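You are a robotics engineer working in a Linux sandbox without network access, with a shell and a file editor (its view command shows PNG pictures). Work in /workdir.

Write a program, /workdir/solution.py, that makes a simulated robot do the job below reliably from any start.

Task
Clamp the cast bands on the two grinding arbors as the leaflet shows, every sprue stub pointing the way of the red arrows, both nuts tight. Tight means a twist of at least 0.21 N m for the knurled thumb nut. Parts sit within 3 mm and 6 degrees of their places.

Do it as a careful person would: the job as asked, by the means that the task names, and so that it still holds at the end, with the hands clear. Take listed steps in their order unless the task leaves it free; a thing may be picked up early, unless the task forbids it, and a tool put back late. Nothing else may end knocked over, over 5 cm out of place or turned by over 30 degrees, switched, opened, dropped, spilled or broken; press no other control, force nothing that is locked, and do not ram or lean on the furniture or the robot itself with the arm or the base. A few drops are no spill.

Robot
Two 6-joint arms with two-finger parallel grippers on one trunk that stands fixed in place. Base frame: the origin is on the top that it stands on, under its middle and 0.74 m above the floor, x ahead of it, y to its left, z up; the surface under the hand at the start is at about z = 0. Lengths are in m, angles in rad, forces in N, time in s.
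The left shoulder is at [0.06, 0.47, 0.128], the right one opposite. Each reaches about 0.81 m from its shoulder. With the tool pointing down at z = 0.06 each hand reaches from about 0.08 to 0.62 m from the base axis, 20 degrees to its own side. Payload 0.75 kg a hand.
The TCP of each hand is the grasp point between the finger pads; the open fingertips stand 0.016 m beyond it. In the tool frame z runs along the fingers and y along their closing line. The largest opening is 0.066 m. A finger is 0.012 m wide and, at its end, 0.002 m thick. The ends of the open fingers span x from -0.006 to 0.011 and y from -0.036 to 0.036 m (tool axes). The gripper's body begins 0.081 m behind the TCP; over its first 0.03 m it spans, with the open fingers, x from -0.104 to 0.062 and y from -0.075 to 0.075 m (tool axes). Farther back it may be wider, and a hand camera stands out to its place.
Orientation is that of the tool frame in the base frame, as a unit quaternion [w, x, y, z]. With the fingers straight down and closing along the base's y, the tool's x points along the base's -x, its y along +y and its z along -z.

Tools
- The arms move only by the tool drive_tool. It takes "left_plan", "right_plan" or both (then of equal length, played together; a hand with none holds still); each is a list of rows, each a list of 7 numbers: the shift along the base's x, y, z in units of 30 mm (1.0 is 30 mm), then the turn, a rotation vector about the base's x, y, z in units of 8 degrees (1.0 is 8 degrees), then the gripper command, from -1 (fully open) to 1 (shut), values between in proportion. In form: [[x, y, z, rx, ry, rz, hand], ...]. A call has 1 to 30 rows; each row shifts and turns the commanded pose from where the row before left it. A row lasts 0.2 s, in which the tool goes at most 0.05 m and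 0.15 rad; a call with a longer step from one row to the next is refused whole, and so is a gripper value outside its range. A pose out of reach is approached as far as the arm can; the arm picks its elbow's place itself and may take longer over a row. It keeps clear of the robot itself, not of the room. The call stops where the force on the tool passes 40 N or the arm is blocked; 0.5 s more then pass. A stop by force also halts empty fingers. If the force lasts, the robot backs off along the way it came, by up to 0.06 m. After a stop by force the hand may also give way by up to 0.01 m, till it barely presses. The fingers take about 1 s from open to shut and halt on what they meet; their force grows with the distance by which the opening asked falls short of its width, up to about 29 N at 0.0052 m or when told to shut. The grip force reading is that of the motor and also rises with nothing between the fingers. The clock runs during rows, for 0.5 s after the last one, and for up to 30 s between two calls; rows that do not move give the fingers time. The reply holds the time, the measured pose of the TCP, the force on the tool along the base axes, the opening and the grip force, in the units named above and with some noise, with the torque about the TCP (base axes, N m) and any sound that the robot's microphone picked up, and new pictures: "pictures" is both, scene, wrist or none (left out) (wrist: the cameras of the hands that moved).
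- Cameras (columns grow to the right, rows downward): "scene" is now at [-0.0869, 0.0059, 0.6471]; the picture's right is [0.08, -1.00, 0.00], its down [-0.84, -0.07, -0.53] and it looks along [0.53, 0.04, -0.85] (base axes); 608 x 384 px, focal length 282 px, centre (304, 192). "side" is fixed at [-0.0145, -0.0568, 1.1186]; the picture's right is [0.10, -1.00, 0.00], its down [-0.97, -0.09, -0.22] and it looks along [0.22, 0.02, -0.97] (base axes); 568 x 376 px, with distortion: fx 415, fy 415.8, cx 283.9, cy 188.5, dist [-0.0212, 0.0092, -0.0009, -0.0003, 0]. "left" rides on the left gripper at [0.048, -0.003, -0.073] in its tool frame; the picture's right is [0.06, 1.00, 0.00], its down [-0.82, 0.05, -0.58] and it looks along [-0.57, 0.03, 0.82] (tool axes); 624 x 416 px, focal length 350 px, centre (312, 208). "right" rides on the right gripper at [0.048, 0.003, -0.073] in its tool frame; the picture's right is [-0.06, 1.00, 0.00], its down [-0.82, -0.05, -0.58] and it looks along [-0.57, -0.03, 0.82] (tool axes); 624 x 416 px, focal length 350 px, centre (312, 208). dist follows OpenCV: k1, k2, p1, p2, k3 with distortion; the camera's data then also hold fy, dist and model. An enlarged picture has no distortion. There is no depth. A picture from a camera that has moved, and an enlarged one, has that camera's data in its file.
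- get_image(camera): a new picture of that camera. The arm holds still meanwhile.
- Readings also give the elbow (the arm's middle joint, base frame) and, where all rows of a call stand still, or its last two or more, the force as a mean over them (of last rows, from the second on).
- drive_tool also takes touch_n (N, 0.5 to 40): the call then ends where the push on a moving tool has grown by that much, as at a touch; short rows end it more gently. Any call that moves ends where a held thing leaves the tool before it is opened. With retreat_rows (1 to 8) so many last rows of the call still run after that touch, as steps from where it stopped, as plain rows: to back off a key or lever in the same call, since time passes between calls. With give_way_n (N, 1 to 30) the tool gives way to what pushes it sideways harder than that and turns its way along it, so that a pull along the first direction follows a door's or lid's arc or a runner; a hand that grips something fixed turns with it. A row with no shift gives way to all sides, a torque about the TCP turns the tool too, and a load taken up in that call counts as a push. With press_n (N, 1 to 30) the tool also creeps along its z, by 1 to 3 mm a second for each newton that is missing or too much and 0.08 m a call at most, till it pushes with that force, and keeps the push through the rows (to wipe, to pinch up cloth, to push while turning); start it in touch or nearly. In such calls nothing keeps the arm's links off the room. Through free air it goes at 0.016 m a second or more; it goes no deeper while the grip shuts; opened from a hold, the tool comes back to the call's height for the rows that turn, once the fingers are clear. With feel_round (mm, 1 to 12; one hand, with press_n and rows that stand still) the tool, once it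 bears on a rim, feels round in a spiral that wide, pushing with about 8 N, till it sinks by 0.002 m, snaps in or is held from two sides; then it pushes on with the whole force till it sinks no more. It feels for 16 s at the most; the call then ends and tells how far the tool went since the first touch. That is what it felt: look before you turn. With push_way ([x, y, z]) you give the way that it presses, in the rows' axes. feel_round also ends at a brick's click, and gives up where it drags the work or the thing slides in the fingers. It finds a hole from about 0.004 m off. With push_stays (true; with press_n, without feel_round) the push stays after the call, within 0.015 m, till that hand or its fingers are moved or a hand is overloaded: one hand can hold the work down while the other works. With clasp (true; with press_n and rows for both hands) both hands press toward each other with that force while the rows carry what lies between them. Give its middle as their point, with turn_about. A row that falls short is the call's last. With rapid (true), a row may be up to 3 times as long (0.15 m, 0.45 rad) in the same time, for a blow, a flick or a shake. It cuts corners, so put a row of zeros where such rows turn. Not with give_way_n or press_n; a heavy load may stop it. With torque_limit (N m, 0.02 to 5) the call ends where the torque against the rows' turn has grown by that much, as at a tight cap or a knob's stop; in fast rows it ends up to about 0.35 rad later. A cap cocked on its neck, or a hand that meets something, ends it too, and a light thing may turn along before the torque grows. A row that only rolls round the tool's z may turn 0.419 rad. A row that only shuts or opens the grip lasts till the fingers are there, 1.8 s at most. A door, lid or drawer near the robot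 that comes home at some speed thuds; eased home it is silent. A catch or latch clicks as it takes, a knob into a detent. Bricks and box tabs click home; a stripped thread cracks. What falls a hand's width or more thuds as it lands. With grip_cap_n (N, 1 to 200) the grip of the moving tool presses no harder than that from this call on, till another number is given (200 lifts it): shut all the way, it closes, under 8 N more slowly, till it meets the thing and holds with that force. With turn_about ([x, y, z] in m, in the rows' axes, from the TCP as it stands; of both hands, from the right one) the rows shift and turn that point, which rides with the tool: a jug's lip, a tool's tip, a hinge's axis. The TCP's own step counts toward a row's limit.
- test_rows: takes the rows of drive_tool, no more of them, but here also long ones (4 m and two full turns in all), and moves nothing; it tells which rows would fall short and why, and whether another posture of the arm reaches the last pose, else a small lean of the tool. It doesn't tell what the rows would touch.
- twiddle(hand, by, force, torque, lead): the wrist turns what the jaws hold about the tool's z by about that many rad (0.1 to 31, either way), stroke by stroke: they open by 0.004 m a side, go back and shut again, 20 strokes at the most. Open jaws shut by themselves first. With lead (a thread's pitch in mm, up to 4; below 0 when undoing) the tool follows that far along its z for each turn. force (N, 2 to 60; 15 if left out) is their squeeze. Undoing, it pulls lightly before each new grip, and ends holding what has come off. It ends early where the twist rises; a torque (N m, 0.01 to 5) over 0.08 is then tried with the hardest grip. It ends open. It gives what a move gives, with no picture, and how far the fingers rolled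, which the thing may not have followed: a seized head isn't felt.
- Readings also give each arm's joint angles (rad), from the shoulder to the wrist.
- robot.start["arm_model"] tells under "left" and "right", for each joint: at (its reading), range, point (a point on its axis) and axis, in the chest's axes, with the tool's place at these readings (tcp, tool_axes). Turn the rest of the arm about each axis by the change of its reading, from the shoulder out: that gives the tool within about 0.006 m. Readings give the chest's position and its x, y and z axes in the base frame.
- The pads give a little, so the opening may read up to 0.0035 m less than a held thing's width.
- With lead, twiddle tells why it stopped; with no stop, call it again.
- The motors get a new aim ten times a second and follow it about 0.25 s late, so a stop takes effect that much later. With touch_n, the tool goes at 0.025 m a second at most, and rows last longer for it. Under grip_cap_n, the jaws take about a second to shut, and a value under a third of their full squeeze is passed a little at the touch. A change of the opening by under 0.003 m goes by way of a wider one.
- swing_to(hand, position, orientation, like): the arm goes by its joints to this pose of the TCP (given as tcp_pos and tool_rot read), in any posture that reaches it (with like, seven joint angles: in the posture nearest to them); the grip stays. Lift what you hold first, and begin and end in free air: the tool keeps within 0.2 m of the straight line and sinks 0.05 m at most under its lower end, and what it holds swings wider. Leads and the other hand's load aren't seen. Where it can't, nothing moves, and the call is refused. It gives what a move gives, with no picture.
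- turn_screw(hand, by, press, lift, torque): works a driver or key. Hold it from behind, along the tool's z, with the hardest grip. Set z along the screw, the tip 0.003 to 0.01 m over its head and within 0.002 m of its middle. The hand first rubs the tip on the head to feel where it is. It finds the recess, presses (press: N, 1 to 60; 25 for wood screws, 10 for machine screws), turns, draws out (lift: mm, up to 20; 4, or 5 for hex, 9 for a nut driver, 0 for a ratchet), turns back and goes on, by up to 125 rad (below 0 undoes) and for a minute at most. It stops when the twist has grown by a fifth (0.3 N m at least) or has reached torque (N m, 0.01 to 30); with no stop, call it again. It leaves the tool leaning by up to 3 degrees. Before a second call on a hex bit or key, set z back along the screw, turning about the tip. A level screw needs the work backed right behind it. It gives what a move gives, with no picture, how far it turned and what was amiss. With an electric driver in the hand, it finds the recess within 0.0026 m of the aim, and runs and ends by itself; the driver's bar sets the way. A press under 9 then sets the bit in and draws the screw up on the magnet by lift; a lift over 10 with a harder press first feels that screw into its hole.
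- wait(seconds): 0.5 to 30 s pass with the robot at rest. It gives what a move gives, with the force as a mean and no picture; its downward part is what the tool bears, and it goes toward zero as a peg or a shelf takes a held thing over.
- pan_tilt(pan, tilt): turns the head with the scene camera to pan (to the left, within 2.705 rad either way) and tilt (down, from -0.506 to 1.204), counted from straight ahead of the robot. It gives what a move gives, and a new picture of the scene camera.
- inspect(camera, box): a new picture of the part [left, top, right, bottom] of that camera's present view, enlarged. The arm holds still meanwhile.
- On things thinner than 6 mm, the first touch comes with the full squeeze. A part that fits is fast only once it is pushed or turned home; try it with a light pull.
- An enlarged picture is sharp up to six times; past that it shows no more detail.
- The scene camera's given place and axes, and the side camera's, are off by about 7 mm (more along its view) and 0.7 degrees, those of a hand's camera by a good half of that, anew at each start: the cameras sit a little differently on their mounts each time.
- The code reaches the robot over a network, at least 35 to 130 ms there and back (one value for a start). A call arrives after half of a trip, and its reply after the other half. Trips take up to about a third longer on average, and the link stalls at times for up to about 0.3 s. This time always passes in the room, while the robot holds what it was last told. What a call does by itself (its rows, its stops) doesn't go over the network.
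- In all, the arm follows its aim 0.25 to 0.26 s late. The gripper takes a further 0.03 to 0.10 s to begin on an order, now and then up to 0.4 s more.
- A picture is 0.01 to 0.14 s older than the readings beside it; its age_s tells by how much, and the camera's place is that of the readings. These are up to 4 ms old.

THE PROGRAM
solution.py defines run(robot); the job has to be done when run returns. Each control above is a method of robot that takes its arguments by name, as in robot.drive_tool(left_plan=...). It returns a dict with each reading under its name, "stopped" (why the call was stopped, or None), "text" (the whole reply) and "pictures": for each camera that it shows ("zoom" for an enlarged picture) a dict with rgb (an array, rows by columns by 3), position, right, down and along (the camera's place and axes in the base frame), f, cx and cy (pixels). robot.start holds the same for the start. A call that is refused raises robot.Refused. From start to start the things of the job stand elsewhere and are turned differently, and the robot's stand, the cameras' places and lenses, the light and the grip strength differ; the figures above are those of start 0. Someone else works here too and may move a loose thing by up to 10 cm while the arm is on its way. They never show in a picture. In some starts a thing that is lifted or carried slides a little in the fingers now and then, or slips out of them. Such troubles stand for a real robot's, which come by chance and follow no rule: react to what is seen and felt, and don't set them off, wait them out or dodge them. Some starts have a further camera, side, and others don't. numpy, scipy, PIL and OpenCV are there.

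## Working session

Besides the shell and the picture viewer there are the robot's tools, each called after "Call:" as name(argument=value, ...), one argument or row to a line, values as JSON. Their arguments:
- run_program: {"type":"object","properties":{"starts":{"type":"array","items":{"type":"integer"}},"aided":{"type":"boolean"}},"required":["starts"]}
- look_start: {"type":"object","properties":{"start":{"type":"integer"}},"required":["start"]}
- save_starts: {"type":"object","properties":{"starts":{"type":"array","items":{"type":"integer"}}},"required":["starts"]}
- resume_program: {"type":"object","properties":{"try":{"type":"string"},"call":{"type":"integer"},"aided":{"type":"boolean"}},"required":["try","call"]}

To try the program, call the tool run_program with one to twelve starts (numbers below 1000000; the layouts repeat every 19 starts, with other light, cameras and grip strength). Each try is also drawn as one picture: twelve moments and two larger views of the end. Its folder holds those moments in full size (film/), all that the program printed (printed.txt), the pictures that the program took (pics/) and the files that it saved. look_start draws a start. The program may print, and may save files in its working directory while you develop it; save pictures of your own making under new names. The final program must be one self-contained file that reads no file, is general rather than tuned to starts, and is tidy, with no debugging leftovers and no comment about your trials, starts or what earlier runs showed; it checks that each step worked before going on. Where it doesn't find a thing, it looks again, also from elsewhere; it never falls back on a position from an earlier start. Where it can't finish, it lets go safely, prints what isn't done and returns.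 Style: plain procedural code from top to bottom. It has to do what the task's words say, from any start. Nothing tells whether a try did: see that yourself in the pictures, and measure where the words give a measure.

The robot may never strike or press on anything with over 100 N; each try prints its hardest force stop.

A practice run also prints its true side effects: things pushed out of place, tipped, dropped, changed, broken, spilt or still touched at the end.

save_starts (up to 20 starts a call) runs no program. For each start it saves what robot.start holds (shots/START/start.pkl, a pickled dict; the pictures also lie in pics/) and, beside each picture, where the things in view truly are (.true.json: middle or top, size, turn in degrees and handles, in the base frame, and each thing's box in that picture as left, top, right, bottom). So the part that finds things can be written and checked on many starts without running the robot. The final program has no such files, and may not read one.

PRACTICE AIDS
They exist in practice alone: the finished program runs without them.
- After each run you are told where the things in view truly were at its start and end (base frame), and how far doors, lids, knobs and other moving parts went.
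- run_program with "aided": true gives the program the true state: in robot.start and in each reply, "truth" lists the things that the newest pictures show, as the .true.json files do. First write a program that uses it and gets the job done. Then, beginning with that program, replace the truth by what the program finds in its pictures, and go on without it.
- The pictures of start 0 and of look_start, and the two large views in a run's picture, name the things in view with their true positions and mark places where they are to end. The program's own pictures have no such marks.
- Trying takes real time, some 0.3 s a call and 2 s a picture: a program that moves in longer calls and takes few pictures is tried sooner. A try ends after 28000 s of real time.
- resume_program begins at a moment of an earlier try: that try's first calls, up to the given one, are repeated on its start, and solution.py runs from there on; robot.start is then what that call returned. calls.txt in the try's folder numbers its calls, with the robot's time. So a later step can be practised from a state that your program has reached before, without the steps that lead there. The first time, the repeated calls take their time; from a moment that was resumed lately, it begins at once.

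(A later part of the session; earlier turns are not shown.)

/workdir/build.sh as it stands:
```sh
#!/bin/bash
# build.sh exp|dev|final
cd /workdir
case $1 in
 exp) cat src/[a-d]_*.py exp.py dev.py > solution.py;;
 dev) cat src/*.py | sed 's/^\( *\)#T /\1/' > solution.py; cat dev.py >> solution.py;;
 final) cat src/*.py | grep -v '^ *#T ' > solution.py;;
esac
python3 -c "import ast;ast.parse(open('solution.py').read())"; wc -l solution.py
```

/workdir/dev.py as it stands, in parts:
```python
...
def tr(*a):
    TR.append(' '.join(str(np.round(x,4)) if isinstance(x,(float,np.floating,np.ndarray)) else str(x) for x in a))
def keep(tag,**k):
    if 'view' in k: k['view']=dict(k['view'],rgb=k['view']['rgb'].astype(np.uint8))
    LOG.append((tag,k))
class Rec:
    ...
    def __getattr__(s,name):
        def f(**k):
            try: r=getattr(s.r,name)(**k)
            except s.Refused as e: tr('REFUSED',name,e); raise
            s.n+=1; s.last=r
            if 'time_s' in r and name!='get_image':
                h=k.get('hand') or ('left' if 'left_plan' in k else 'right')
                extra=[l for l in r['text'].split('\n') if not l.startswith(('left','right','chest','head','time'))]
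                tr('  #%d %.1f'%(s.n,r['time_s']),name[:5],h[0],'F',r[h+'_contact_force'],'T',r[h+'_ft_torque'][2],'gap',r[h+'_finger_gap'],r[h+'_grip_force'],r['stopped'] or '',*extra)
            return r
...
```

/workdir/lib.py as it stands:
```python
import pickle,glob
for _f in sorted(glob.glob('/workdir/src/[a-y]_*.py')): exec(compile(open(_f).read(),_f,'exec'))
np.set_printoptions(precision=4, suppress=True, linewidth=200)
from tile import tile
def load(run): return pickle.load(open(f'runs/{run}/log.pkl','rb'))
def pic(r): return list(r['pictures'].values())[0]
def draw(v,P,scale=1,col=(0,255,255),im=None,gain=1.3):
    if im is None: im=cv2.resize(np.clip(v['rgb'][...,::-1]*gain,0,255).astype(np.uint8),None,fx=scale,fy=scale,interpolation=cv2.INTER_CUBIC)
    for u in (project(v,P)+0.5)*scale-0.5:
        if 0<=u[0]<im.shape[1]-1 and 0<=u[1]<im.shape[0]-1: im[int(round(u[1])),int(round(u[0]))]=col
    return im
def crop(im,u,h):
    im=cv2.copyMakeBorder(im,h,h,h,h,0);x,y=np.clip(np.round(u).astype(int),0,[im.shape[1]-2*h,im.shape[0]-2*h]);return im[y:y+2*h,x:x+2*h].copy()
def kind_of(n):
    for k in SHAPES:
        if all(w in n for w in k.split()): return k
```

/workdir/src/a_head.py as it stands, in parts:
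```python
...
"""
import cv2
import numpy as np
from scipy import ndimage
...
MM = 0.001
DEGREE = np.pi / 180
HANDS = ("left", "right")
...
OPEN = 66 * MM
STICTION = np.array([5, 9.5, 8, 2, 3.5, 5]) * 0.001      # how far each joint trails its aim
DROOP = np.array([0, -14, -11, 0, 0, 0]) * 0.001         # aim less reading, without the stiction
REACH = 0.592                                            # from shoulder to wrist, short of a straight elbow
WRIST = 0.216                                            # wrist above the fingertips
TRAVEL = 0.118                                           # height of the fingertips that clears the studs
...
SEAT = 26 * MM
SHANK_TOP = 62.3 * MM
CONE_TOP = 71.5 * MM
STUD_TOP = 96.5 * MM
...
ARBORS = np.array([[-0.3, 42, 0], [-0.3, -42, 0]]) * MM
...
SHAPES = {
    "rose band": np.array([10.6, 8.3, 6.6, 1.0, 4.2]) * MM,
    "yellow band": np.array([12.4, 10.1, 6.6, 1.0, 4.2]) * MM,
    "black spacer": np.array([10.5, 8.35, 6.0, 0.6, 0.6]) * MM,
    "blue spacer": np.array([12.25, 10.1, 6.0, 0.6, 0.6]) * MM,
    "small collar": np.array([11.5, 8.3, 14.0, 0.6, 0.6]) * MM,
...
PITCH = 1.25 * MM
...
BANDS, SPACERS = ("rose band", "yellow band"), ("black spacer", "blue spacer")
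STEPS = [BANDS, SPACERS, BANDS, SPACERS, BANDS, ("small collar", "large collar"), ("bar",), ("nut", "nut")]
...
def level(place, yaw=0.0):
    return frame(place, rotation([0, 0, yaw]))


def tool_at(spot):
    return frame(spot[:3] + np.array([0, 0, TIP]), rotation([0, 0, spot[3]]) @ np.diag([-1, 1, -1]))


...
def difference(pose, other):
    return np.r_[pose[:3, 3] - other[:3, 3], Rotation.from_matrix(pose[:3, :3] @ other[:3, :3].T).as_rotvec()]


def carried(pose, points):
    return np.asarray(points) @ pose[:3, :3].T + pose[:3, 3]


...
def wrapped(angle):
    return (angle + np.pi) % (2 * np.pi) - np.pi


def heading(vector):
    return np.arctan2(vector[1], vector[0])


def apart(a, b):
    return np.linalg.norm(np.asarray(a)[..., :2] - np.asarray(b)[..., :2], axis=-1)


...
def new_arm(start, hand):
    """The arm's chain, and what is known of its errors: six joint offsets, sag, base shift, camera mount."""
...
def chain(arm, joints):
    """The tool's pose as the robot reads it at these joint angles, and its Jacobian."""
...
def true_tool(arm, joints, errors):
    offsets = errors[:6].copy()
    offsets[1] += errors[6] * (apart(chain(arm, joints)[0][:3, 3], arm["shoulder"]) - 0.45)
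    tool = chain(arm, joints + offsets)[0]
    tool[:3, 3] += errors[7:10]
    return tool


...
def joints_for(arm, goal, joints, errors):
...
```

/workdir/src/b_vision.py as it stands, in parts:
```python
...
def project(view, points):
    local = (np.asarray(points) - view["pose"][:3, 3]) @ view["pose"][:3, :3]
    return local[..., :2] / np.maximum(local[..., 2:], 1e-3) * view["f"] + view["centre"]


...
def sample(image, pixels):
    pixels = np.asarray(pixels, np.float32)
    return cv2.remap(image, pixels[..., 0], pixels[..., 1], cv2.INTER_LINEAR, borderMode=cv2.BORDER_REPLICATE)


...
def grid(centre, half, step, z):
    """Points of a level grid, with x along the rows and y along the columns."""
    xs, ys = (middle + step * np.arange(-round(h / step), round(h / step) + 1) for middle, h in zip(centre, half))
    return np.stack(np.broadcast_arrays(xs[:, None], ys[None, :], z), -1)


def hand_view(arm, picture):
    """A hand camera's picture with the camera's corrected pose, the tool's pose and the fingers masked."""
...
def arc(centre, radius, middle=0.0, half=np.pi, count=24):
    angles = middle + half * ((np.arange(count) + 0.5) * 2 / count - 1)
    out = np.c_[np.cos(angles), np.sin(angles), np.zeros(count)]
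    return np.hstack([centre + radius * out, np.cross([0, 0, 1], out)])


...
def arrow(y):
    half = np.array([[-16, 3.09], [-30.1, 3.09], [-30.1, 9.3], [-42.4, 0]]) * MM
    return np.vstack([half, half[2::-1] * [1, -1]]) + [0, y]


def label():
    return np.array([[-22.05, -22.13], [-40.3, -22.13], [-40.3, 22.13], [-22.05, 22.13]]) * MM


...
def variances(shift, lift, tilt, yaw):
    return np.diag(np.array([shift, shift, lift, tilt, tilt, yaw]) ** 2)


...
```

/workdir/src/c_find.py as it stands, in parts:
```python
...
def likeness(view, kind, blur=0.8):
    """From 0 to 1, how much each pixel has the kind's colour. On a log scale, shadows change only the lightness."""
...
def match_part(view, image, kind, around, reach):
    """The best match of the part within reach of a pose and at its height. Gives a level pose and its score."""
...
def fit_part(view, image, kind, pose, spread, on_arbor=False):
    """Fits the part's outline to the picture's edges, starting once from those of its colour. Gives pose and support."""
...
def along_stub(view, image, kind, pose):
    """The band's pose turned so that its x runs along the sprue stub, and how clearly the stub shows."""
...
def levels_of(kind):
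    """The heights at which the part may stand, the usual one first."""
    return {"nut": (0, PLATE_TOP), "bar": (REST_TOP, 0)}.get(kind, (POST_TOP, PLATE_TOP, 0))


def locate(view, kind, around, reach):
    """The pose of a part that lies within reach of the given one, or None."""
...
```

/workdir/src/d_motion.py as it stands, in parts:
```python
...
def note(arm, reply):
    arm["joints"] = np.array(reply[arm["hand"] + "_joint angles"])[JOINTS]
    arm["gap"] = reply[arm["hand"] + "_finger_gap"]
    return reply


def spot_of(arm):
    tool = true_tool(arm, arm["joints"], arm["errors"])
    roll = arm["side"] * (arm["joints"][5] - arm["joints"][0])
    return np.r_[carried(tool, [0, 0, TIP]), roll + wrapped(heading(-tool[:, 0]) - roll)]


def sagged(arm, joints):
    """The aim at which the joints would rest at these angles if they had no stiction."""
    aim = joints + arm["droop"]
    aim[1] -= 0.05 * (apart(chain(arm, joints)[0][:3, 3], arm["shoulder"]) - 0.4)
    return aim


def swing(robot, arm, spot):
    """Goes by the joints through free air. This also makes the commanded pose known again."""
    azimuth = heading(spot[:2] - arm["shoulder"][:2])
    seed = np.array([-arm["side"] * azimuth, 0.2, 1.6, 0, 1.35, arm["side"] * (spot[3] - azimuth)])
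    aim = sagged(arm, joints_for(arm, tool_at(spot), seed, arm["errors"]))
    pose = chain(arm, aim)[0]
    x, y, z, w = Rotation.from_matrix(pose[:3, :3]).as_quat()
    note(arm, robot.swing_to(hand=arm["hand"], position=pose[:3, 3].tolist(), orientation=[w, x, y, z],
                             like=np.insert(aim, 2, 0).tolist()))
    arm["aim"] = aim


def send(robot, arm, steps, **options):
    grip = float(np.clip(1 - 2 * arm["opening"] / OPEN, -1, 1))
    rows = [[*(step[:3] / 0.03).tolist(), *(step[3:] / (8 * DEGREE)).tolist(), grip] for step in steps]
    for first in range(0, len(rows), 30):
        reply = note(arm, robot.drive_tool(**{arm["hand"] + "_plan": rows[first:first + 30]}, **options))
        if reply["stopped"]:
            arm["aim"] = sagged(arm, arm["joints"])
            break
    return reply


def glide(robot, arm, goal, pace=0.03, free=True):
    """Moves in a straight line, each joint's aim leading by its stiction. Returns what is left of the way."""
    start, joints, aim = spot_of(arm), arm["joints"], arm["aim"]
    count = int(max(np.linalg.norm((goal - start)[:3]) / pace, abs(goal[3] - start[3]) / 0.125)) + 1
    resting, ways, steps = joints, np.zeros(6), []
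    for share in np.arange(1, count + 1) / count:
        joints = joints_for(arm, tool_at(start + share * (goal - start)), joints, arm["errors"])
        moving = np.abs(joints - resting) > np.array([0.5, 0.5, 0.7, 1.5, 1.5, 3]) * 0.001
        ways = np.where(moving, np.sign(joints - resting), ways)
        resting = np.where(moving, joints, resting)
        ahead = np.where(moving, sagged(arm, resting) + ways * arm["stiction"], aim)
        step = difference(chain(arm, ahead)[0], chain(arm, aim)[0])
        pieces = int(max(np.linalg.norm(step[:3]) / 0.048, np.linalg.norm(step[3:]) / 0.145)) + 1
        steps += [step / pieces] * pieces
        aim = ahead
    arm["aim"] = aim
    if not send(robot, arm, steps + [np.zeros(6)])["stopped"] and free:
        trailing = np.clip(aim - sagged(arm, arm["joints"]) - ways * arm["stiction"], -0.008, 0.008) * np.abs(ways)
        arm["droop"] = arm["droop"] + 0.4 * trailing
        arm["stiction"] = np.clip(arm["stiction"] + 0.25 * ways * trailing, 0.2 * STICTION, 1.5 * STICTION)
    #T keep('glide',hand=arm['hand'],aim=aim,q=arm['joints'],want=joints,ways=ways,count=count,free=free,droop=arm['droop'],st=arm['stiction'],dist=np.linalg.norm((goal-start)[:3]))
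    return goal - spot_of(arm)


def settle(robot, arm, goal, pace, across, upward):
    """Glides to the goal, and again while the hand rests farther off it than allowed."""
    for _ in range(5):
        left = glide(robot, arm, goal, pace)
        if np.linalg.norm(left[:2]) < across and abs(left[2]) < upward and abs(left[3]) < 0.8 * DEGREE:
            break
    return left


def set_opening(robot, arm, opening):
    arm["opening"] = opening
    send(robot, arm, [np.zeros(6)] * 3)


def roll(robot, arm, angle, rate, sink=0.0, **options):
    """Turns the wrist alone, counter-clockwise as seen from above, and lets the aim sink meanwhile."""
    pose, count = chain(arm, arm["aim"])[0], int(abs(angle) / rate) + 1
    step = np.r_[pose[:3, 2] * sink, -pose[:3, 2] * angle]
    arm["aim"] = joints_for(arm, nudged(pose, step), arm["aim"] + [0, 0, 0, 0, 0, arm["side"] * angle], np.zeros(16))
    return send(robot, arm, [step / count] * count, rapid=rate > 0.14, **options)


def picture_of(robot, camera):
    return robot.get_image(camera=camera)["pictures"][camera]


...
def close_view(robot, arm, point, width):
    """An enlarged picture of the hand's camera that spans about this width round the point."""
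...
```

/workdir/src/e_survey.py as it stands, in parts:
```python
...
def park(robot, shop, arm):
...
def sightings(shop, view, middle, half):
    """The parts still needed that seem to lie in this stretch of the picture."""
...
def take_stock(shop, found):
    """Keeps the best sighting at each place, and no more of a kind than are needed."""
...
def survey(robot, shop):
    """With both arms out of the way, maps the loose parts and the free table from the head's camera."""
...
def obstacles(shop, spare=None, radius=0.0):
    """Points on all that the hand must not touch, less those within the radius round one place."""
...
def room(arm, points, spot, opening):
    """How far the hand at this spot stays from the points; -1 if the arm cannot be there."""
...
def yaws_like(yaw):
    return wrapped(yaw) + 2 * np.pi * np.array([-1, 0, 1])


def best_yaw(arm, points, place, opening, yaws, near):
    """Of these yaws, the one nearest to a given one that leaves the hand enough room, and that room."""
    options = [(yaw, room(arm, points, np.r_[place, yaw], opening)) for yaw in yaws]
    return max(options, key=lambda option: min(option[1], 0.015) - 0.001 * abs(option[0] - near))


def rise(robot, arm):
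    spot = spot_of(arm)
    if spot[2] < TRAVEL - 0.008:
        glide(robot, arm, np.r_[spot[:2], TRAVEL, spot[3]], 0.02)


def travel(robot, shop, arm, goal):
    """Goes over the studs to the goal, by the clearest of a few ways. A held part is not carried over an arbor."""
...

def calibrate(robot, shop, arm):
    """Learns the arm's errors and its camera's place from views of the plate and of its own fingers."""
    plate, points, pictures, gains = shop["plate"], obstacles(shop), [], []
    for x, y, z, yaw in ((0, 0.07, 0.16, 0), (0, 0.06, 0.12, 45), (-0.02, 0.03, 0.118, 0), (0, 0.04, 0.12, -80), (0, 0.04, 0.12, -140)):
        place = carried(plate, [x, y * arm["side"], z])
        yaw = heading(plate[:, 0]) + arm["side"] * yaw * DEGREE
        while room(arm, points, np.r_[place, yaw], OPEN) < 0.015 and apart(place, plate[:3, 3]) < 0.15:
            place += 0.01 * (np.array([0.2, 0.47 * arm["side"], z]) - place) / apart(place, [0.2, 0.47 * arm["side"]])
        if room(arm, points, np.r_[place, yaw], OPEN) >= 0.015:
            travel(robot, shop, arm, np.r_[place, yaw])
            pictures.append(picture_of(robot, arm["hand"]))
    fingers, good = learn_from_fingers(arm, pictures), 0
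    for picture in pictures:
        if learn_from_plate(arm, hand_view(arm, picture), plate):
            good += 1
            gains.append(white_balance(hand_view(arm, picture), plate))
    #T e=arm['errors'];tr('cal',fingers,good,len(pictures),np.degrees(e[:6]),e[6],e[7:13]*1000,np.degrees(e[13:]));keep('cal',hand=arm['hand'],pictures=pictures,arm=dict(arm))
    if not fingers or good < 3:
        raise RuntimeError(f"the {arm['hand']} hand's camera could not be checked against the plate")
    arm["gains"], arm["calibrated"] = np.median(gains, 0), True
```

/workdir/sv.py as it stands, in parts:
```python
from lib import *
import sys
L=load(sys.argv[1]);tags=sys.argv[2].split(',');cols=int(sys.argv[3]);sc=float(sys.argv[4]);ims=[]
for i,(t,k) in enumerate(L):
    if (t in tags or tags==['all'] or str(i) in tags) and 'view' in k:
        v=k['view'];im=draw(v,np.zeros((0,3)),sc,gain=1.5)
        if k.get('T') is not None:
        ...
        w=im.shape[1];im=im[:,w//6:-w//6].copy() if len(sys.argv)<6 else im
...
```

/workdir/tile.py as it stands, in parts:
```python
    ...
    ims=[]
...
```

```bash
cd /workdir && head -c 500 shots/0/pics/000_scene.true.json
```

```text
{"time_s": 0.0, "things": [{"name": "cast rose gold band", "centre": [0.169, 0.377, 0.024], "size": [0.026, 0.021, 0.006], "yaw": -57.0, "tilt": 0, "foot_top_z": [0.021, 0.028], "box": [161, 232, 171, 241]}, {"name": "blue spacer", "centre": [0.161, 0.324, 0.024], "size": [0.025, 0.024, 0.006], "yaw": 150.0, "tilt": 0, "foot_top_z": [0.021, 0.027], "box": [181, 235, 192, 246]}, {"name": "cast rose gold band", "centre": [0.154, 0.271, 0.024], "size": [0.026, 0.021, 0.006], "yaw": 97.0, "tilt": 0,
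```

```bash
cd /workdir && cat >> lib.py <<'EOF'
def truth(s):
    import json
    T={}
    for f in glob.glob(f'/workdir/shots/{s}/pics/*.true.json'):
        for t in json.load(open(f))['things']:
            if 'centre' in t: T[(t['name'],tuple(t['centre']))]=t
    return list(T.values())
EOF
python3 - <<'EOF'
from lib import *
for s in range(19):
    rows=[]
    for t in truth(s):
        n,p=t['name'],t['centre'];k=kind_of(n)
        if k and 'board' not in n:
            sh=np.array([0.06,0.47*np.sign(p[1])]);r=apart(p,sh);tw=t['yaw']
            rows.append((r,k,wrapped(2*(tw*DEGREE-heading(np.array(p[:2])-sh)))/2/DEGREE,apart(p,[0,0]),p))
    rows.sort()
    print(s,len(rows),*['%s %.0f (%.0f)'%(k[:6],r*1000,a) for r,k,a,_,_ in rows if r<0.2],'| mast %.0f'%(1000*min(x[3] for x in rows)),'| xmax %.0f'%(1000*max(x[4][0] for x in rows)))
EOF
```

```text
0 15 rose b 143 (-17) blue s 178 (25) small  194 (-1) | mast 207 | xmax 327
1 15 | mast 211 | xmax 385
2 15 | mast 216 | xmax 399
3 15 | mast 152 | xmax 316
4 15 | mast 166 | xmax 425
5 15 | mast 152 | xmax 386
6 15 | mast 173 | xmax 368
7 15 | mast 160 | xmax 396
8 15 nut 200 (31) | mast 106 | xmax 357
9 15 | mast 190 | xmax 290
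10 15 | mast 204 | xmax 348
11 15 | mast 145 | xmax 423
12 15 | mast 100 | xmax 280
13 15 yellow 199 (41) | mast 277 | xmax 422
14 15 yellow 193 (11) | mast 142 | xmax 316
15 15 | mast 169 | xmax 319
16 15 yellow 162 (3) | mast 128 | xmax 286
17 15 nut 188 (-48) | mast 184 | xmax 409
18 15 rose b 190 (19) yellow 194 (-28) | mast 179 | xmax 233
```

```bash
cd /workdir && python3 - <<'EOF'
s=open('src/a_head.py').read()
s=s.replace("STICTION = np.array([5, 9.5, 8, 2, 3.5, 5]) * 0.001      #","STICTION = np.array([3.8, 9.8, 8.5, 1.2, 1.6, 4.5]) * 0.001  #")
s=s.replace("DROOP = np.array([0, -14, -11, 0, 0, 0])","DROOP = np.array([0, -16, -10.5, 0, 0, 0])")
open('src/a_head.py','w').write(s)

s=open('src/d_motion.py').read()
a=s.index('def swing(');b=s.index('def send(')
s=s[:a]+'''def aim_for(arm, spot):
    """The joint angles to aim at for this spot."""
    azimuth = heading(spot[:2] - arm["shoulder"][:2])
    seed = np.array([-arm["side"] * azimuth, 0.2, 1.6, 0, 1.35, arm["side"] * (spot[3] - azimuth)])
    return sagged(arm, joints_for(arm, tool_at(spot), seed, arm["errors"]))


def swing(robot, arm, spot):
    """Goes by the joints through free air. This also makes the commanded pose known again."""
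    aim = aim_for(arm, spot)
    pose = chain(arm, aim)[0]
    x, y, z, w = Rotation.from_matrix(pose[:3, :3]).as_quat()
    note(arm, robot.swing_to(hand=arm["hand"], position=pose[:3, 3].tolist(), orientation=[w, x, y, z],
                             like=np.insert(aim, 2, 0).tolist()))
    arm["aim"] = aim


def rows_of(arm, steps):
    grip = float(np.clip(1 - 2 * arm["opening"] / OPEN, -1, 1))
    return [[*(step[:3] / 0.03).tolist(), *(step[3:] / (8 * DEGREE)).tolist(), grip] for step in steps]


def can_go_down_to(robot, arm, spot):
    """Asks the robot whether the arm would meet its own body at this spot or just beside it."""
    above = np.linspace(spot_of(arm), np.r_[spot[:2], TRAVEL + 0.05, spot[3]], 5)[1:]
    round_it = spot + np.array([[0, 0, -6, 0], [4, 0, -6, 0], [0, 4, -6, 0], [-4, 0, -6, 0], [0, -4, -6, 0]]) * MM
    poses = [chain(arm, aim)[0] for aim in (arm["aim"], *(aim_for(arm, one) for one in (*above, *round_it)))]
    reply = robot.test_rows(**{arm["hand"] + "_plan": rows_of(arm, [difference(b, a) for a, b in zip(poses, poses[1:])])})
    #T if 'fall short' in reply['text']: tr('test',spot*[1000,1000,1000,57.3],reply['text'][20:110])
    return "fall short" not in reply["text"] or "9 (row" not in reply["text"]


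'''+s[b:]
s=s.replace('''    grip = float(np.clip(1 - 2 * arm["opening"] / OPEN, -1, 1))
    rows = [[*(step[:3] / 0.03).tolist(), *(step[3:] / (8 * DEGREE)).tolist(), grip] for step in steps]
    for first''','''    rows = rows_of(arm, steps)
    for first''')
a=s.index('    if not send(robot, arm, steps + [np.zeros(6)])');b=s.index('    #T keep(\'glide\'')
s=s[:a]+'''    if not send(robot, arm, steps + [np.zeros(6)])["stopped"] and free:
        lead = aim - sagged(arm, arm["joints"])
        trailing = np.where(ways != 0, lead - ways * arm["stiction"], lead - np.clip(lead, -arm["stiction"], arm["stiction"]))
        if np.abs(trailing[:3]).max() > 0.02 or np.abs(trailing).max() > 0.04:
            #T tr('RESYNC',trailing*1000)
            arm["aim"] = aim - trailing
        else:
            trailing = np.clip(trailing, -0.008, 0.008)
            arm["droop"] = np.clip(arm["droop"] + 0.35 * trailing, DROOP - 0.008, DROOP + 0.008)
            arm["stiction"] = np.clip(arm["stiction"] + 0.2 * ways * trailing, 0.4 * STICTION, 1.6 * STICTION)
'''+s[b:]
s=s.replace('''    for _ in range(5):
        left = glide(robot, arm, goal, pace)
        if np.linalg.norm(left[:2]) < across and abs(left[2]) < upward and abs(left[3]) < 0.8 * DEGREE:
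            break
    return left''','''    for attempt in range(5):
        left = glide(robot, arm, goal, pace)
        there = np.linalg.norm(left[:2]) < across and abs(left[2]) < upward and abs(left[3]) < 0.8 * DEGREE
        if there or (attempt > 0 and np.linalg.norm(left[:3]) > 6 * MM):
            break
    return left''')
open('src/d_motion.py','w').write(s)
EOF
rm -f v/*.png; python3 sv.py 012_start0 placed,held 5 0.6
```

```text
(no output)
```

View /workdir/v/a.png

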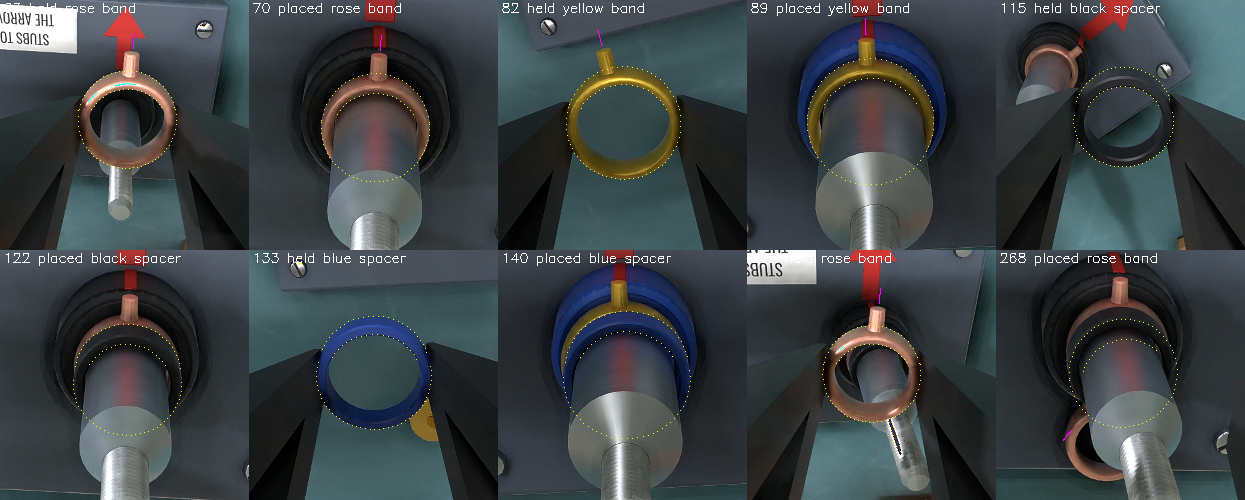

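```bash
cd /workdir && cat > src/f_task.py <<'EOF'
# ---------------------------------------------------------------- handling one part

ALL_YAWS = np.arange(-270, 271, 10) * DEGREE


def opening_for(kind):
    return 2 * SHAPES[kind][0] + 12 * MM


def grip_spot(kind, pose, yaw):
    """Where the fingertips grip the part. The pads' middle is a little off the wrist's axis; a nut goes on the axis."""
    height = {"nut": 6.5, "bar": 1.5, "small collar": 5, "large collar": 5}.get(kind, 0.8) * MM
    off = 0 if kind == "nut" else 3 * MM
    return np.r_[pose[:3, 3] + [off * np.cos(yaw), off * np.sin(yaw), height], yaw]


def over(spot, z=TRAVEL):
    return np.r_[spot[:2], z, spot[3]]


def can_work_at(arm, place):
    return np.linalg.norm([*place[:2], TRAVEL + WRIST] - arm["shoulder"]) < REACH - 0.004


def plan_grip(robot, shop, arm, kind, pose, goal, aligned):
    """The yaws at which to take the part and to put it at the goal with most room for the hand, or None."""
    spots, rooms, tested = [], [], {}
    for end in (pose, goal):
        points = obstacles(shop, end[:3, 3], 0.075 if kind == "bar" and end is pose else SHAPES[kind][0] + 0.008)
        spots.append(lambda yaw, end=end: grip_spot(kind, end, yaw))
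        rooms.append(lru_cache(None)(lambda yaw, end=end, points=points: min(
            room(arm, points, spot, opening_for(kind)) for spot in (grip_spot(kind, end, yaw), over(grip_spot(kind, end, yaw))))))
    offsets = np.array([0, 180] if kind == "bar" else range(0, 360, 10)) * DEGREE
    offsets = offsets[np.abs(np.sin(offsets)) < 0.8] if kind in BANDS else offsets
    now, plans = spot_of(arm)[3], []
    for offset in offsets:
        turns = heading(goal[:, 0]) + offset + np.array([0, np.pi] if kind == "bar" else [0])
        for take, put in product(yaws_like(heading(pose[:, 0]) + offset), yaws_like(turns) if aligned else ALL_YAWS):
            clear = min(rooms[0](take), rooms[1](put))
            effort = abs(take - now) + abs(put - take) + abs(put) + (10 * np.sin(offset) ** 2 if kind in BANDS else 0)
            if clear > 2 * MM:
                plans.append((min(clear, 0.015) + 0.1 * min(rooms[1](put), 0.015) - 0.0005 * effort, take, put))
    for merit, *yaws in sorted(plans, reverse=True):
        for end, yaw in enumerate(yaws):
            if (end, yaw) not in tested:
                tested[end, yaw] = can_go_down_to(robot, arm, spots[end](yaw))
            if not tested[end, yaw]:
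                break
        else:
            #T tr('plan',np.degrees(yaws),merit,rooms[0](yaws[0]),rooms[1](yaws[1]))
            return yaws
    return None


def free_place(shop, kind, arms):
    """A level pose on the bare table, with room round it, that these arms reach."""
    points = obstacles(shop)
    points = points[points[:, 2] < 0.13]
    margins = np.where(points[:, 2] > 0.04, 0.03, 0)
    places = [p for p in grid([0.2, 0], (0.14, 0.16), 0.008, 0).reshape(-1, 3) if all(can_work_at(arm, p) for arm in arms)]
    poses = [level(p, yaw) for p in places for yaw in ((0, np.pi / 2) if kind == "bar" else (0,))]
    body = np.c_[np.linspace(-0.05, 0.05, 5), np.zeros((5, 2))] if kind == "bar" else np.zeros((1, 3))
    gaps = [min(0.06, *((apart(points, p) - margins).min() for p in carried(pose, body)))
            - 0.01 * apart(pose[:3, 3], shop["plate"][:3, 3]) for pose in poses]
    #T tr('free',poses[np.argmax(gaps)][:3,3]*1000,max(gaps))
    if max(gaps) < 0.02:
        raise RuntimeError(f"there is no free place to set the {kind} down")
    return poses[np.argmax(gaps)]


def look_at(robot, arm, kind, pose, reach):
    width = 2 * reach + (0.1 if kind == "bar" else 0.036)
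    return locate(close_view(robot, arm, pose[:3, 3] + [0, 0, SHAPES[kind][2] / 2], width), kind, pose, reach)


def find_from_above(robot, shop, arm, kind, pose):
    """Looks for the part near this pose from over it, and if need be once more from another side."""
    yaws = yaws_like(heading(pose[:, 0]) + np.array([0, np.pi])) if kind == "bar" else ALL_YAWS
    points = obstacles(shop)
    for attempt in range(2):
        yaw = best_yaw(arm, points[points[:, 2] > 0.04], np.r_[pose[:2, 3], 0.04], opening_for(kind), yaws, spot_of(arm)[3])
        travel(robot, shop, arm, np.r_[pose[:2, 3], TRAVEL, yaw])
        seen = look_at(robot, arm, kind, pose, 0.028)
        if seen is not None:
            return seen
        yaws = yaws[np.abs(wrapped(yaws - yaw)) > 1.5]
    return None


def holding(arm, kind):
    return arm["opening"] == 0 and -3.5 * MM < arm["gap"] - 2 * SHAPES[kind][0] < 1.5 * MM


def close_on(robot, arm, kind, pose, yaw):
    """Comes down round the part and grips it. Gives its pose in the tool's frame, or None."""
    spot = grip_spot(kind, pose, yaw)
    left = settle(robot, arm, over(spot, pose[2, 3] + SHAPES[kind][2] + 0.002), 0.008, 2.5 * MM, 2.5 * MM)
    if np.abs(left[:3]).max() < 5 * MM:
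        left = settle(robot, arm, spot, 0.004, 1.5 * MM, 0.9 * MM)
    if np.abs(left[:3]).max() > 3 * MM:
        return None
    held = np.linalg.inv(true_tool(arm, arm["joints"], arm["errors"])) @ pose
    held[1, 3] = 0
    set_opening(robot, arm, 0)
    return held if holding(arm, kind) else None


def take(robot, shop, arm, kind, pose, yaw):
    """Looks at the part from close by, grips and lifts it. Gives its pose in the tool's frame, or None."""
    spot = grip_spot(kind, pose, yaw)
    if abs(yaw - spot_of(arm)[3]) > 0.05:
        travel(robot, shop, arm, over(spot))
    arm["opening"] = opening_for(kind)
    glide(robot, arm, over(spot, max(levels_of(kind)) + SHAPES[kind][2] + 0.014), 0.02)
    seen = look_at(robot, arm, kind, pose, 0.009)
    if seen is None:
        return None
    if kind in BANDS or kind == "bar":
        yaw += wrapped(2 * (heading(seen[:, 0]) - heading(pose[:, 0]))) / 2
    held = close_on(robot, arm, kind, seen, yaw)
    if held is not None:
        glide(robot, arm, spot_of(arm) + [0, 0, 0.016, 0], 0.005, free=False)
        rise(robot, arm)
    return held if holding(arm, kind) else None


def seen_in_hand(robot, arm, kind, held):
    """The held part's pose in the tool's frame as the hand's camera sees it now."""
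    expected = true_tool(arm, arm["joints"], arm["errors"]) @ held
    view = close_view(robot, arm, expected[:3, 3] + [0, 0, SHAPES[kind][2] / 2], 0.11 if kind == "bar" else 0.055)
    image, expected = likeness(view, kind, 1.0), view["tool"] @ held
    axes = np.kron(np.eye(2), view["tool"][:3, :3])
    fits = []
    for start, slide, tilt in ((expected, 0.8 * MM, 0.02), (match_part(view, image, kind, expected, 0.009)[0], 3 * MM, 0.2)):
        spread = axes @ np.diag(np.array([slide, 0.5 * MM, slide, 0.01, tilt, 0.02]) ** 2) @ axes.T
        fits.append(fit_part(view, image, kind, start, spread))
    pose, support = fits[0] if fits[0][1] > fits[1][1] - 0.08 else fits[1]
    if support < 0.5:
        pose = expected
    if kind in BANDS:
        turned, clarity = along_stub(view, image, kind, pose)
        pose = turned if clarity > 0.25 else pose
    #T new=np.linalg.inv(view['tool'])@pose;tr('held',new[:3,3]*1000,'change',np.round(difference(new,held)*[1000,1000,1000,57.3,57.3,57.3],1),[round(f[1],2) for f in fits]);keep('held',view=view,kind=kind,T=pose,held=held)
    return np.linalg.inv(view["tool"]) @ pose


def spot_for(held, goal, yaw, z):
    """The spot at which the held part's underside is over the goal at height z."""
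    return np.r_[[*goal[:2, 3], z] - (tool_at(np.array([0, 0, 0, yaw])) @ held)[:3, 3], yaw]


def let_go(robot, arm, kind):
    set_opening(robot, arm, opening_for(kind))
    rise(robot, arm)


def set_down(robot, shop, arm, kind, held, goal, yaw):
    """Puts the held part on the table and notes where it is."""
    travel(robot, shop, arm, over(spot_for(held, goal, yaw, 0)))
    for z, pace in ((0.02, 0.02), (0.001, 0.004)):
        if holding(arm, kind):
            glide(robot, arm, spot_for(held, goal, yaw, z), pace, free=z > 0.005)
    if holding(arm, kind):
        pose = true_tool(arm, arm["joints"], arm["errors"]) @ held
        shop["parts"].append(dict(kind=kind, pose=level([*pose[:2, 3], 0], heading(pose[:, 0])), score=2))
    let_go(robot, arm, kind)


def put_on(robot, shop, arm, kind, held, goal, yaw):
    """Lowers the held part over its arbor, or the bar over both. True if it got down, still held."""
    points = obstacles(shop)
    square = level(goal[:3, 3], heading(shop["plate"][:, 0]))
    beside = [np.r_[carried(square, [x, 0, 0])[:2], TRAVEL, yaw] for x in (-0.035, 0.035)]
    travel(robot, shop, arm, max(beside, key=lambda spot: min(0.015, room(arm, points, spot, 0.03)) - 0.01 * apart(spot, spot_of(arm))))
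    for attempt in range(3):
        if not holding(arm, kind):
            return False
        held = seen_in_hand(robot, arm, kind, held)
        if kind in BANDS or kind == "bar":
            period = 2 * np.pi if kind in BANDS else np.pi
            turn = heading(goal[:, 0]) - heading((tool_at(np.array([0, 0, 0, yaw])) @ held)[:, 0])
            yaw += (turn + period / 2) % period - period / 2
        settle(robot, arm, spot_for(held, goal, yaw, STUD_TOP + 0.012), 0.015, 3.5 * MM, 5 * MM)
        if kind in ("bar", "nut"):
            settle(robot, arm, spot_for(held, goal, yaw, STUD_TOP + 0.006), 0.004, 1.5 * MM, 2 * MM)
            settle(robot, arm, spot_for(held, goal, yaw, STUD_TOP + 0.002), 0.003, 0.8 * MM, 1.5 * MM)
            stages = [(STUD_TOP - 0.005, 0.002), (goal[2, 3] + 0.001, 0.003)]
        else:
            settle(robot, arm, spot_for(held, goal, yaw, CONE_TOP + 0.002), 0.008, 2 * MM, 3 * MM)
            stages = [(max(SHANK_TOP - 0.007, goal[2, 3] + 0.002), 0.004), (goal[2, 3] + 0.002, 0.006)]
        for z, pace in stages:
            left = glide(robot, arm, spot_for(held, goal, yaw, z), pace, free=False)
            if left[2] < -3 * MM or not holding(arm, kind):
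                break
        else:
            if abs(left[3]) > DEGREE or left[2] < -1.5 * MM:
                glide(robot, arm, spot_for(held, goal, yaw, z), pace, free=False)
            return True
        #T tr('JAM',left*1000)
        if holding(arm, kind):
            glide(robot, arm, spot_for(held, goal, yaw, STUD_TOP + 0.012), 0.008, free=False)
    return False


def seen_on_arbor(robot, shop, arm, kind, goal):
    """Looks at the seat from the side of the arrows. Gives the pose of the part there, or None."""
    outer, bore, height, _, _ = SHAPES[kind]
    facing = heading(shop["plate"][:, 0])
    place = carried(level(goal[:3, 3], facing), [0 if kind == "bar" else -0.03, 0, 0])[:2]
    travel(robot, shop, arm, np.r_[place, TRAVEL, spot_of(arm)[3] if kind == "bar" else facing])
    view = close_view(robot, arm, goal[:3, 3] + [0, 0, height / 2], 0.12 if kind == "bar" else 0.05)
    image = likeness(view, kind, 1.0)
    pose, support = fit_part(view, image, kind, goal, variances(0.8 * MM, 1.0 * MM, 0.01, 0.01), kind not in ("bar", "nut"))
    face = arc([0, 0, height], (outer + bore) / 2, heading(carried(np.linalg.inv(pose), view["pose"][:3, 3])), 1.0)[:, :3]
    tint = sample(image, project(view, carried(pose, face))[None]).mean()
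    clarity = 1
    if kind in BANDS:
        pose, clarity = along_stub(view, image, kind, pose)
    #T tr('placed',np.round(difference(pose,goal)*[1000,1000,1000,57.3,57.3,57.3],1),'sup',support,'tint',tint,'stub',clarity);keep('placed',view=view,kind=kind,T=pose,goal=goal)
    return pose


def turn_band(robot, shop, arm, kind, pose, goal):
    """Turns a band on its arbor till the stub points along the arrow."""
    pose = level(goal[:3, 3], heading(pose[:, 0]))
    yaws = plan_grip(robot, shop, arm, kind, pose, goal, True)
    if yaws is None:
        raise RuntimeError(f"there is no room to turn the {kind} on its arbor")
    arm["opening"] = opening_for(kind)
    travel(robot, shop, arm, over(grip_spot(kind, pose, yaws[0])))
    held = close_on(robot, arm, kind, pose, yaws[0])
    if held is not None:
        for yaw in np.linspace(*yaws, int(abs(yaws[1] - yaws[0]) / 0.6) + 2)[1:]:
            glide(robot, arm, spot_for(held, goal, yaw, goal[2, 3] + 0.001), free=False)
    let_go(robot, arm, kind)


def screw_down(robot, shop, arm, goal):
    """Runs the nut down its stud in long strokes of the wrist."""
    points = obstacles(shop, goal[:3, 3], 0.016)
    spot = spot_of(arm)
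    clear = np.array([room(arm, points, np.r_[spot[:3], yaw], 0.04) > 0.012 for yaw in ALL_YAWS])
    runs = ndimage.label(clear)[0]
    span = ALL_YAWS[runs == runs[np.abs(ALL_YAWS - spot[3]).argmin()]]
    #T tr('span',span[0],span[-1]);keep('state',arm=dict(arm),shop=dict(shop,arms=[dict(a) for a in shop['arms']]),goal=goal,n=robot.n)
    for stroke in range(12):
        angle = spot_of(arm)[3] - span[0]
        reply = roll(robot, arm, -angle, 0.4, angle / (2 * np.pi) * PITCH, torque_limit=0.15)
        #T tr('stroke',spot_of(arm)*[1000,1000,1000,57.3])
        if reply["stopped"]:
            break
        set_opening(robot, arm, 0.034)
        roll(robot, arm, span[-1] - spot_of(arm)[3], 0.44)
        set_opening(robot, arm, 0)
    #T keep('state',arm=dict(arm),shop=dict(shop,arms=[dict(a) for a in shop['arms']]),goal=goal,n=robot.n)


def next_part(robot, shop, kind):
    """The best known part of this kind. Without one, the head looks again, then the hands."""
    for look in (None, survey, search):
        if look:
            look(robot, shop)
        known = [part for part in shop["parts"] if part["kind"] == kind]
        if known:
            part = max(known, key=lambda part: part["score"])
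            shop["parts"] = [other for other in shop["parts"] if other is not part]
            return part["pose"]
    raise RuntimeError(f"no {kind} was found")


def fit_one(robot, shop, kind, goal):
    """Brings one part of this kind to its goal, by way of the table if one arm cannot do it in one grip."""
    for attempt in range(10):
        pose = next_part(robot, shop, kind)
        place = pose[:3, 3]
        arm = max(shop["arms"], key=lambda arm: (can_work_at(arm, place), can_work_at(arm, goal[:3, 3]),
                                                 -max(apart(arm["shoulder"], place), apart(arm["shoulder"], goal[:3, 3]))))
        #T tr('=====',kind,arm['hand'],place,'attempt',attempt)
        bring_in(robot, shop, arm)
        pose = find_from_above(robot, shop, arm, kind, pose)
        if pose is None:
            shop["empty"].append((kind, place))
            survey(robot, shop)
            continue
        target, yaws = goal, plan_grip(robot, shop, arm, kind, pose, goal, kind in BANDS or kind == "bar")
        if yaws is None:
            target = free_place(shop, kind, shop["arms"])
            yaws = plan_grip(robot, shop, arm, kind, pose, target, kind == "bar")
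        if yaws is None:
            raise RuntimeError(f"there is no room to grip the {kind}")
        held = take(robot, shop, arm, kind, pose, yaws[0])
        if held is None:
            let_go(robot, arm, kind)
            survey(robot, shop)
            continue
        if target is not goal:
            set_down(robot, shop, arm, kind, held, target, yaws[1])
            continue
        if not put_on(robot, shop, arm, kind, held, goal, yaws[1]):
            raise RuntimeError("jam")
        if kind == "nut":
            screw_down(robot, shop, arm, goal)
        let_go(robot, arm, kind)
        seen = seen_on_arbor(robot, shop, arm, kind, goal)
        for _ in range(3):
            if kind in BANDS and abs(difference(seen, goal)[5]) > 3 * DEGREE:
                turn_band(robot, shop, arm, kind, seen, goal)
                seen = seen_on_arbor(robot, shop, arm, kind, goal)
        return
    raise RuntimeError(f"the {kind} could not be put on")


def run(robot):
    shop = dict(arms=[new_arm(robot.start, hand) for hand in HANDS], needed=[kind for step in STEPS for kind in step], empty=[])
    survey(robot, shop)
    for arm in shop["arms"]:
        bring_in(robot, shop, arm)
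        calibrate(robot, shop, arm)
    z = SEAT
    for step in STEPS:
        for kind, arbor in zip(step, ARBORS if len(step) == 2 else [ARBORS.mean(0)]):
            top = 0.087 if kind == "nut" else z
            fit_one(robot, shop, kind, shop["plate"] @ level(arbor + [0, 0, top], np.pi / 2 if kind == "bar" else np.pi))
            shop["needed"].remove(kind)
        z += SHAPES[step[0]][2]
    for arm in shop["arms"]:
        park(robot, shop, arm)
EOF
python3 - <<'EOF'
s=open('src/a_head.py').read()
s=s.replace('import cv2\n','from functools import lru_cache\nfrom itertools import product\n\nimport cv2\n',1)
open('src/a_head.py','w').write(s)
s=open('src/e_survey.py').read()
s=s.replace('''    return wrapped(yaw) + 2 * np.pi * np.array([-1, 0, 1])
''','''    return np.add.outer(wrapped(yaw), 2 * np.pi * np.array([-1, 0, 1])).ravel()
''')
s=s.replace('''that leaves the hand enough room, and that room."""
    options = [(yaw, room(arm, points, np.r_[place, yaw], opening)) for yaw in yaws]
    return max(options, key=lambda option: min(option[1], 0.015) - 0.001 * abs(option[0] - near))''','''that leaves the hand enough room."""
    return max(yaws, key=lambda yaw: min(room(arm, points, np.r_[place, yaw], opening), 0.015) - 0.001 * abs(yaw - near))''')
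s=s.replace('''def calibrate(''','''def bring_in(robot, shop, arm):
    """Makes this the only arm over the bench."""
    for other in shop["arms"]:
        if other is not arm:
            park(robot, shop, other)
    arm["parked"] = False


def search(robot, shop):
    """Looks over the bench with both hands' cameras, for what is hidden from the head's."""
    found, points = list(shop["parts"]), obstacles(shop)
    x, y = shop["plate"][:2, 3]
    shop["empty"] = []
    for arm in shop["arms"]:
        bring_in(robot, shop, arm)
        for place, yaw in (([x, y + 0.05 * arm["side"]], 0), ([x, y + 0.05 * arm["side"]], -2.6), ([0.36, 0.2 * arm["side"]], 0),
                           ([0.3, 0.38 * arm["side"]], 0), ([0.12, 0.2 * arm["side"]], 0), ([-0.02, 0.22 * arm["side"]], -0.5)):
            yaw = best_yaw(arm, points, [*place, TRAVEL], arm["opening"], ALL_YAWS, yaw * arm["side"])
            if room(arm, points, np.r_[place, TRAVEL, yaw], arm["opening"]) > 0.01:
                travel(robot, shop, arm, np.r_[place, TRAVEL, yaw])
                view = hand_view(arm, picture_of(robot, arm["hand"]))
                found += sightings(shop, view, place, (0.16, 0.16))
                #T keep('search',view=view)
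    take_stock(shop, found)


def calibrate(''')
open('src/e_survey.py','w').write(s)
s=open('dev.py').read()
s=s.replace("if not l.startswith(('left','right','chest','head','time'))]","if not l.startswith(('left','right','chest','head','time','stop'))]")
open('dev.py','w').write(s)
EOF
./build.sh dev
cat > smoke.py <<'EOF'
from lib import *
import time
L=load('012_start0')
shop=[k['shop'] for t,k in L if t=='shop'][0]; arms=[k['arm'] for t,k in L if t=='cal']; shop['arms']=arms
class R:
    def test_rows(s,**k): print(np.round(list(k.values())[0],2)[[0,3,4,5]]); return dict(text='every row is in reach')
for a in arms: a['aim']=aim_for(a,np.array([0.2,0.2*a['side'],.118,0]));a['joints']=a['aim']-a['droop'];print(spot_of(a))
for p in shop['parts']:
    a=arms[int(p['pose'][1,3]<0)];k=p['kind']
    if k not in('bar','nut','rose band') or a is arms[1] : continue
    t=time.time();y=plan_grip(R(),shop,a,k,p['pose'],shop['plate']@level([0,0.042*(k!='bar'),0.04],np.pi/2 if k=='bar' else np.pi),k in BANDS or k=='bar');print(k,y,time.time()-t)
EOF
python3 smoke.py | tail -22
```

```text
1263 solution.py
 [ 0.06 -0.09 -4.26  0.01 -0.01  0.05 -1.  ]
 [ 0.13  0.    0.   -0.   -0.   -0.   -1.  ]]
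nut [np.float64(0.34906585039886595), np.float64(0.3490658503988659)] 0.19860291481018066
[[-0.37  1.41  0.34  0.02  0.01  0.62 -1.  ]
 [-0.37  1.38  0.41 -0.    0.01  0.61 -1.  ]
 [ 0.06 -0.02 -5.09  0.02 -0.02  0.08 -1.  ]
 [ 0.13  0.    0.   -0.   -0.    0.   -1.  ]]
[[ 0.05 -0.86  0.41 -0.1  -0.02 -5.02 -1.  ]
 [ 0.05 -0.86  0.47 -0.1  -0.03 -5.02 -1.  ]
 [ 0.06 -0.1  -4.45  0.01 -0.01  0.05 -1.  ]
 [ 0.13  0.    0.   -0.   -0.   -0.   -1.  ]]
rose band [np.float64(0.34906585039886595), np.float64(-2.802016902909534)] 0.14488768577575684
[[-0.5   0.48  0.36 -0.08 -0.01 -4.69 -1.  ]
 [-0.5   0.48  0.41 -0.09  0.01 -4.69 -1.  ]
 [ 0.06 -0.06 -5.09  0.02 -0.03  0.07 -1.  ]
 [ 0.13  0.    0.   -0.    0.    0.   -1.  ]]
[[ 0.1  -0.84  0.41  0.01  0.    0.91 -1.  ]
 [ 0.1  -0.84  0.47  0.01  0.    0.91 -1.  ]
 [ 0.06 -0.1  -4.45  0.01 -0.01  0.05 -1.  ]
 [ 0.13  0.    0.   -0.   -0.   -0.   -1.  ]]
rose band [np.float64(-2.617993877991494), np.float64(0.514108675879692)] 0.14454126358032227
bar None 0.022899389266967773
```

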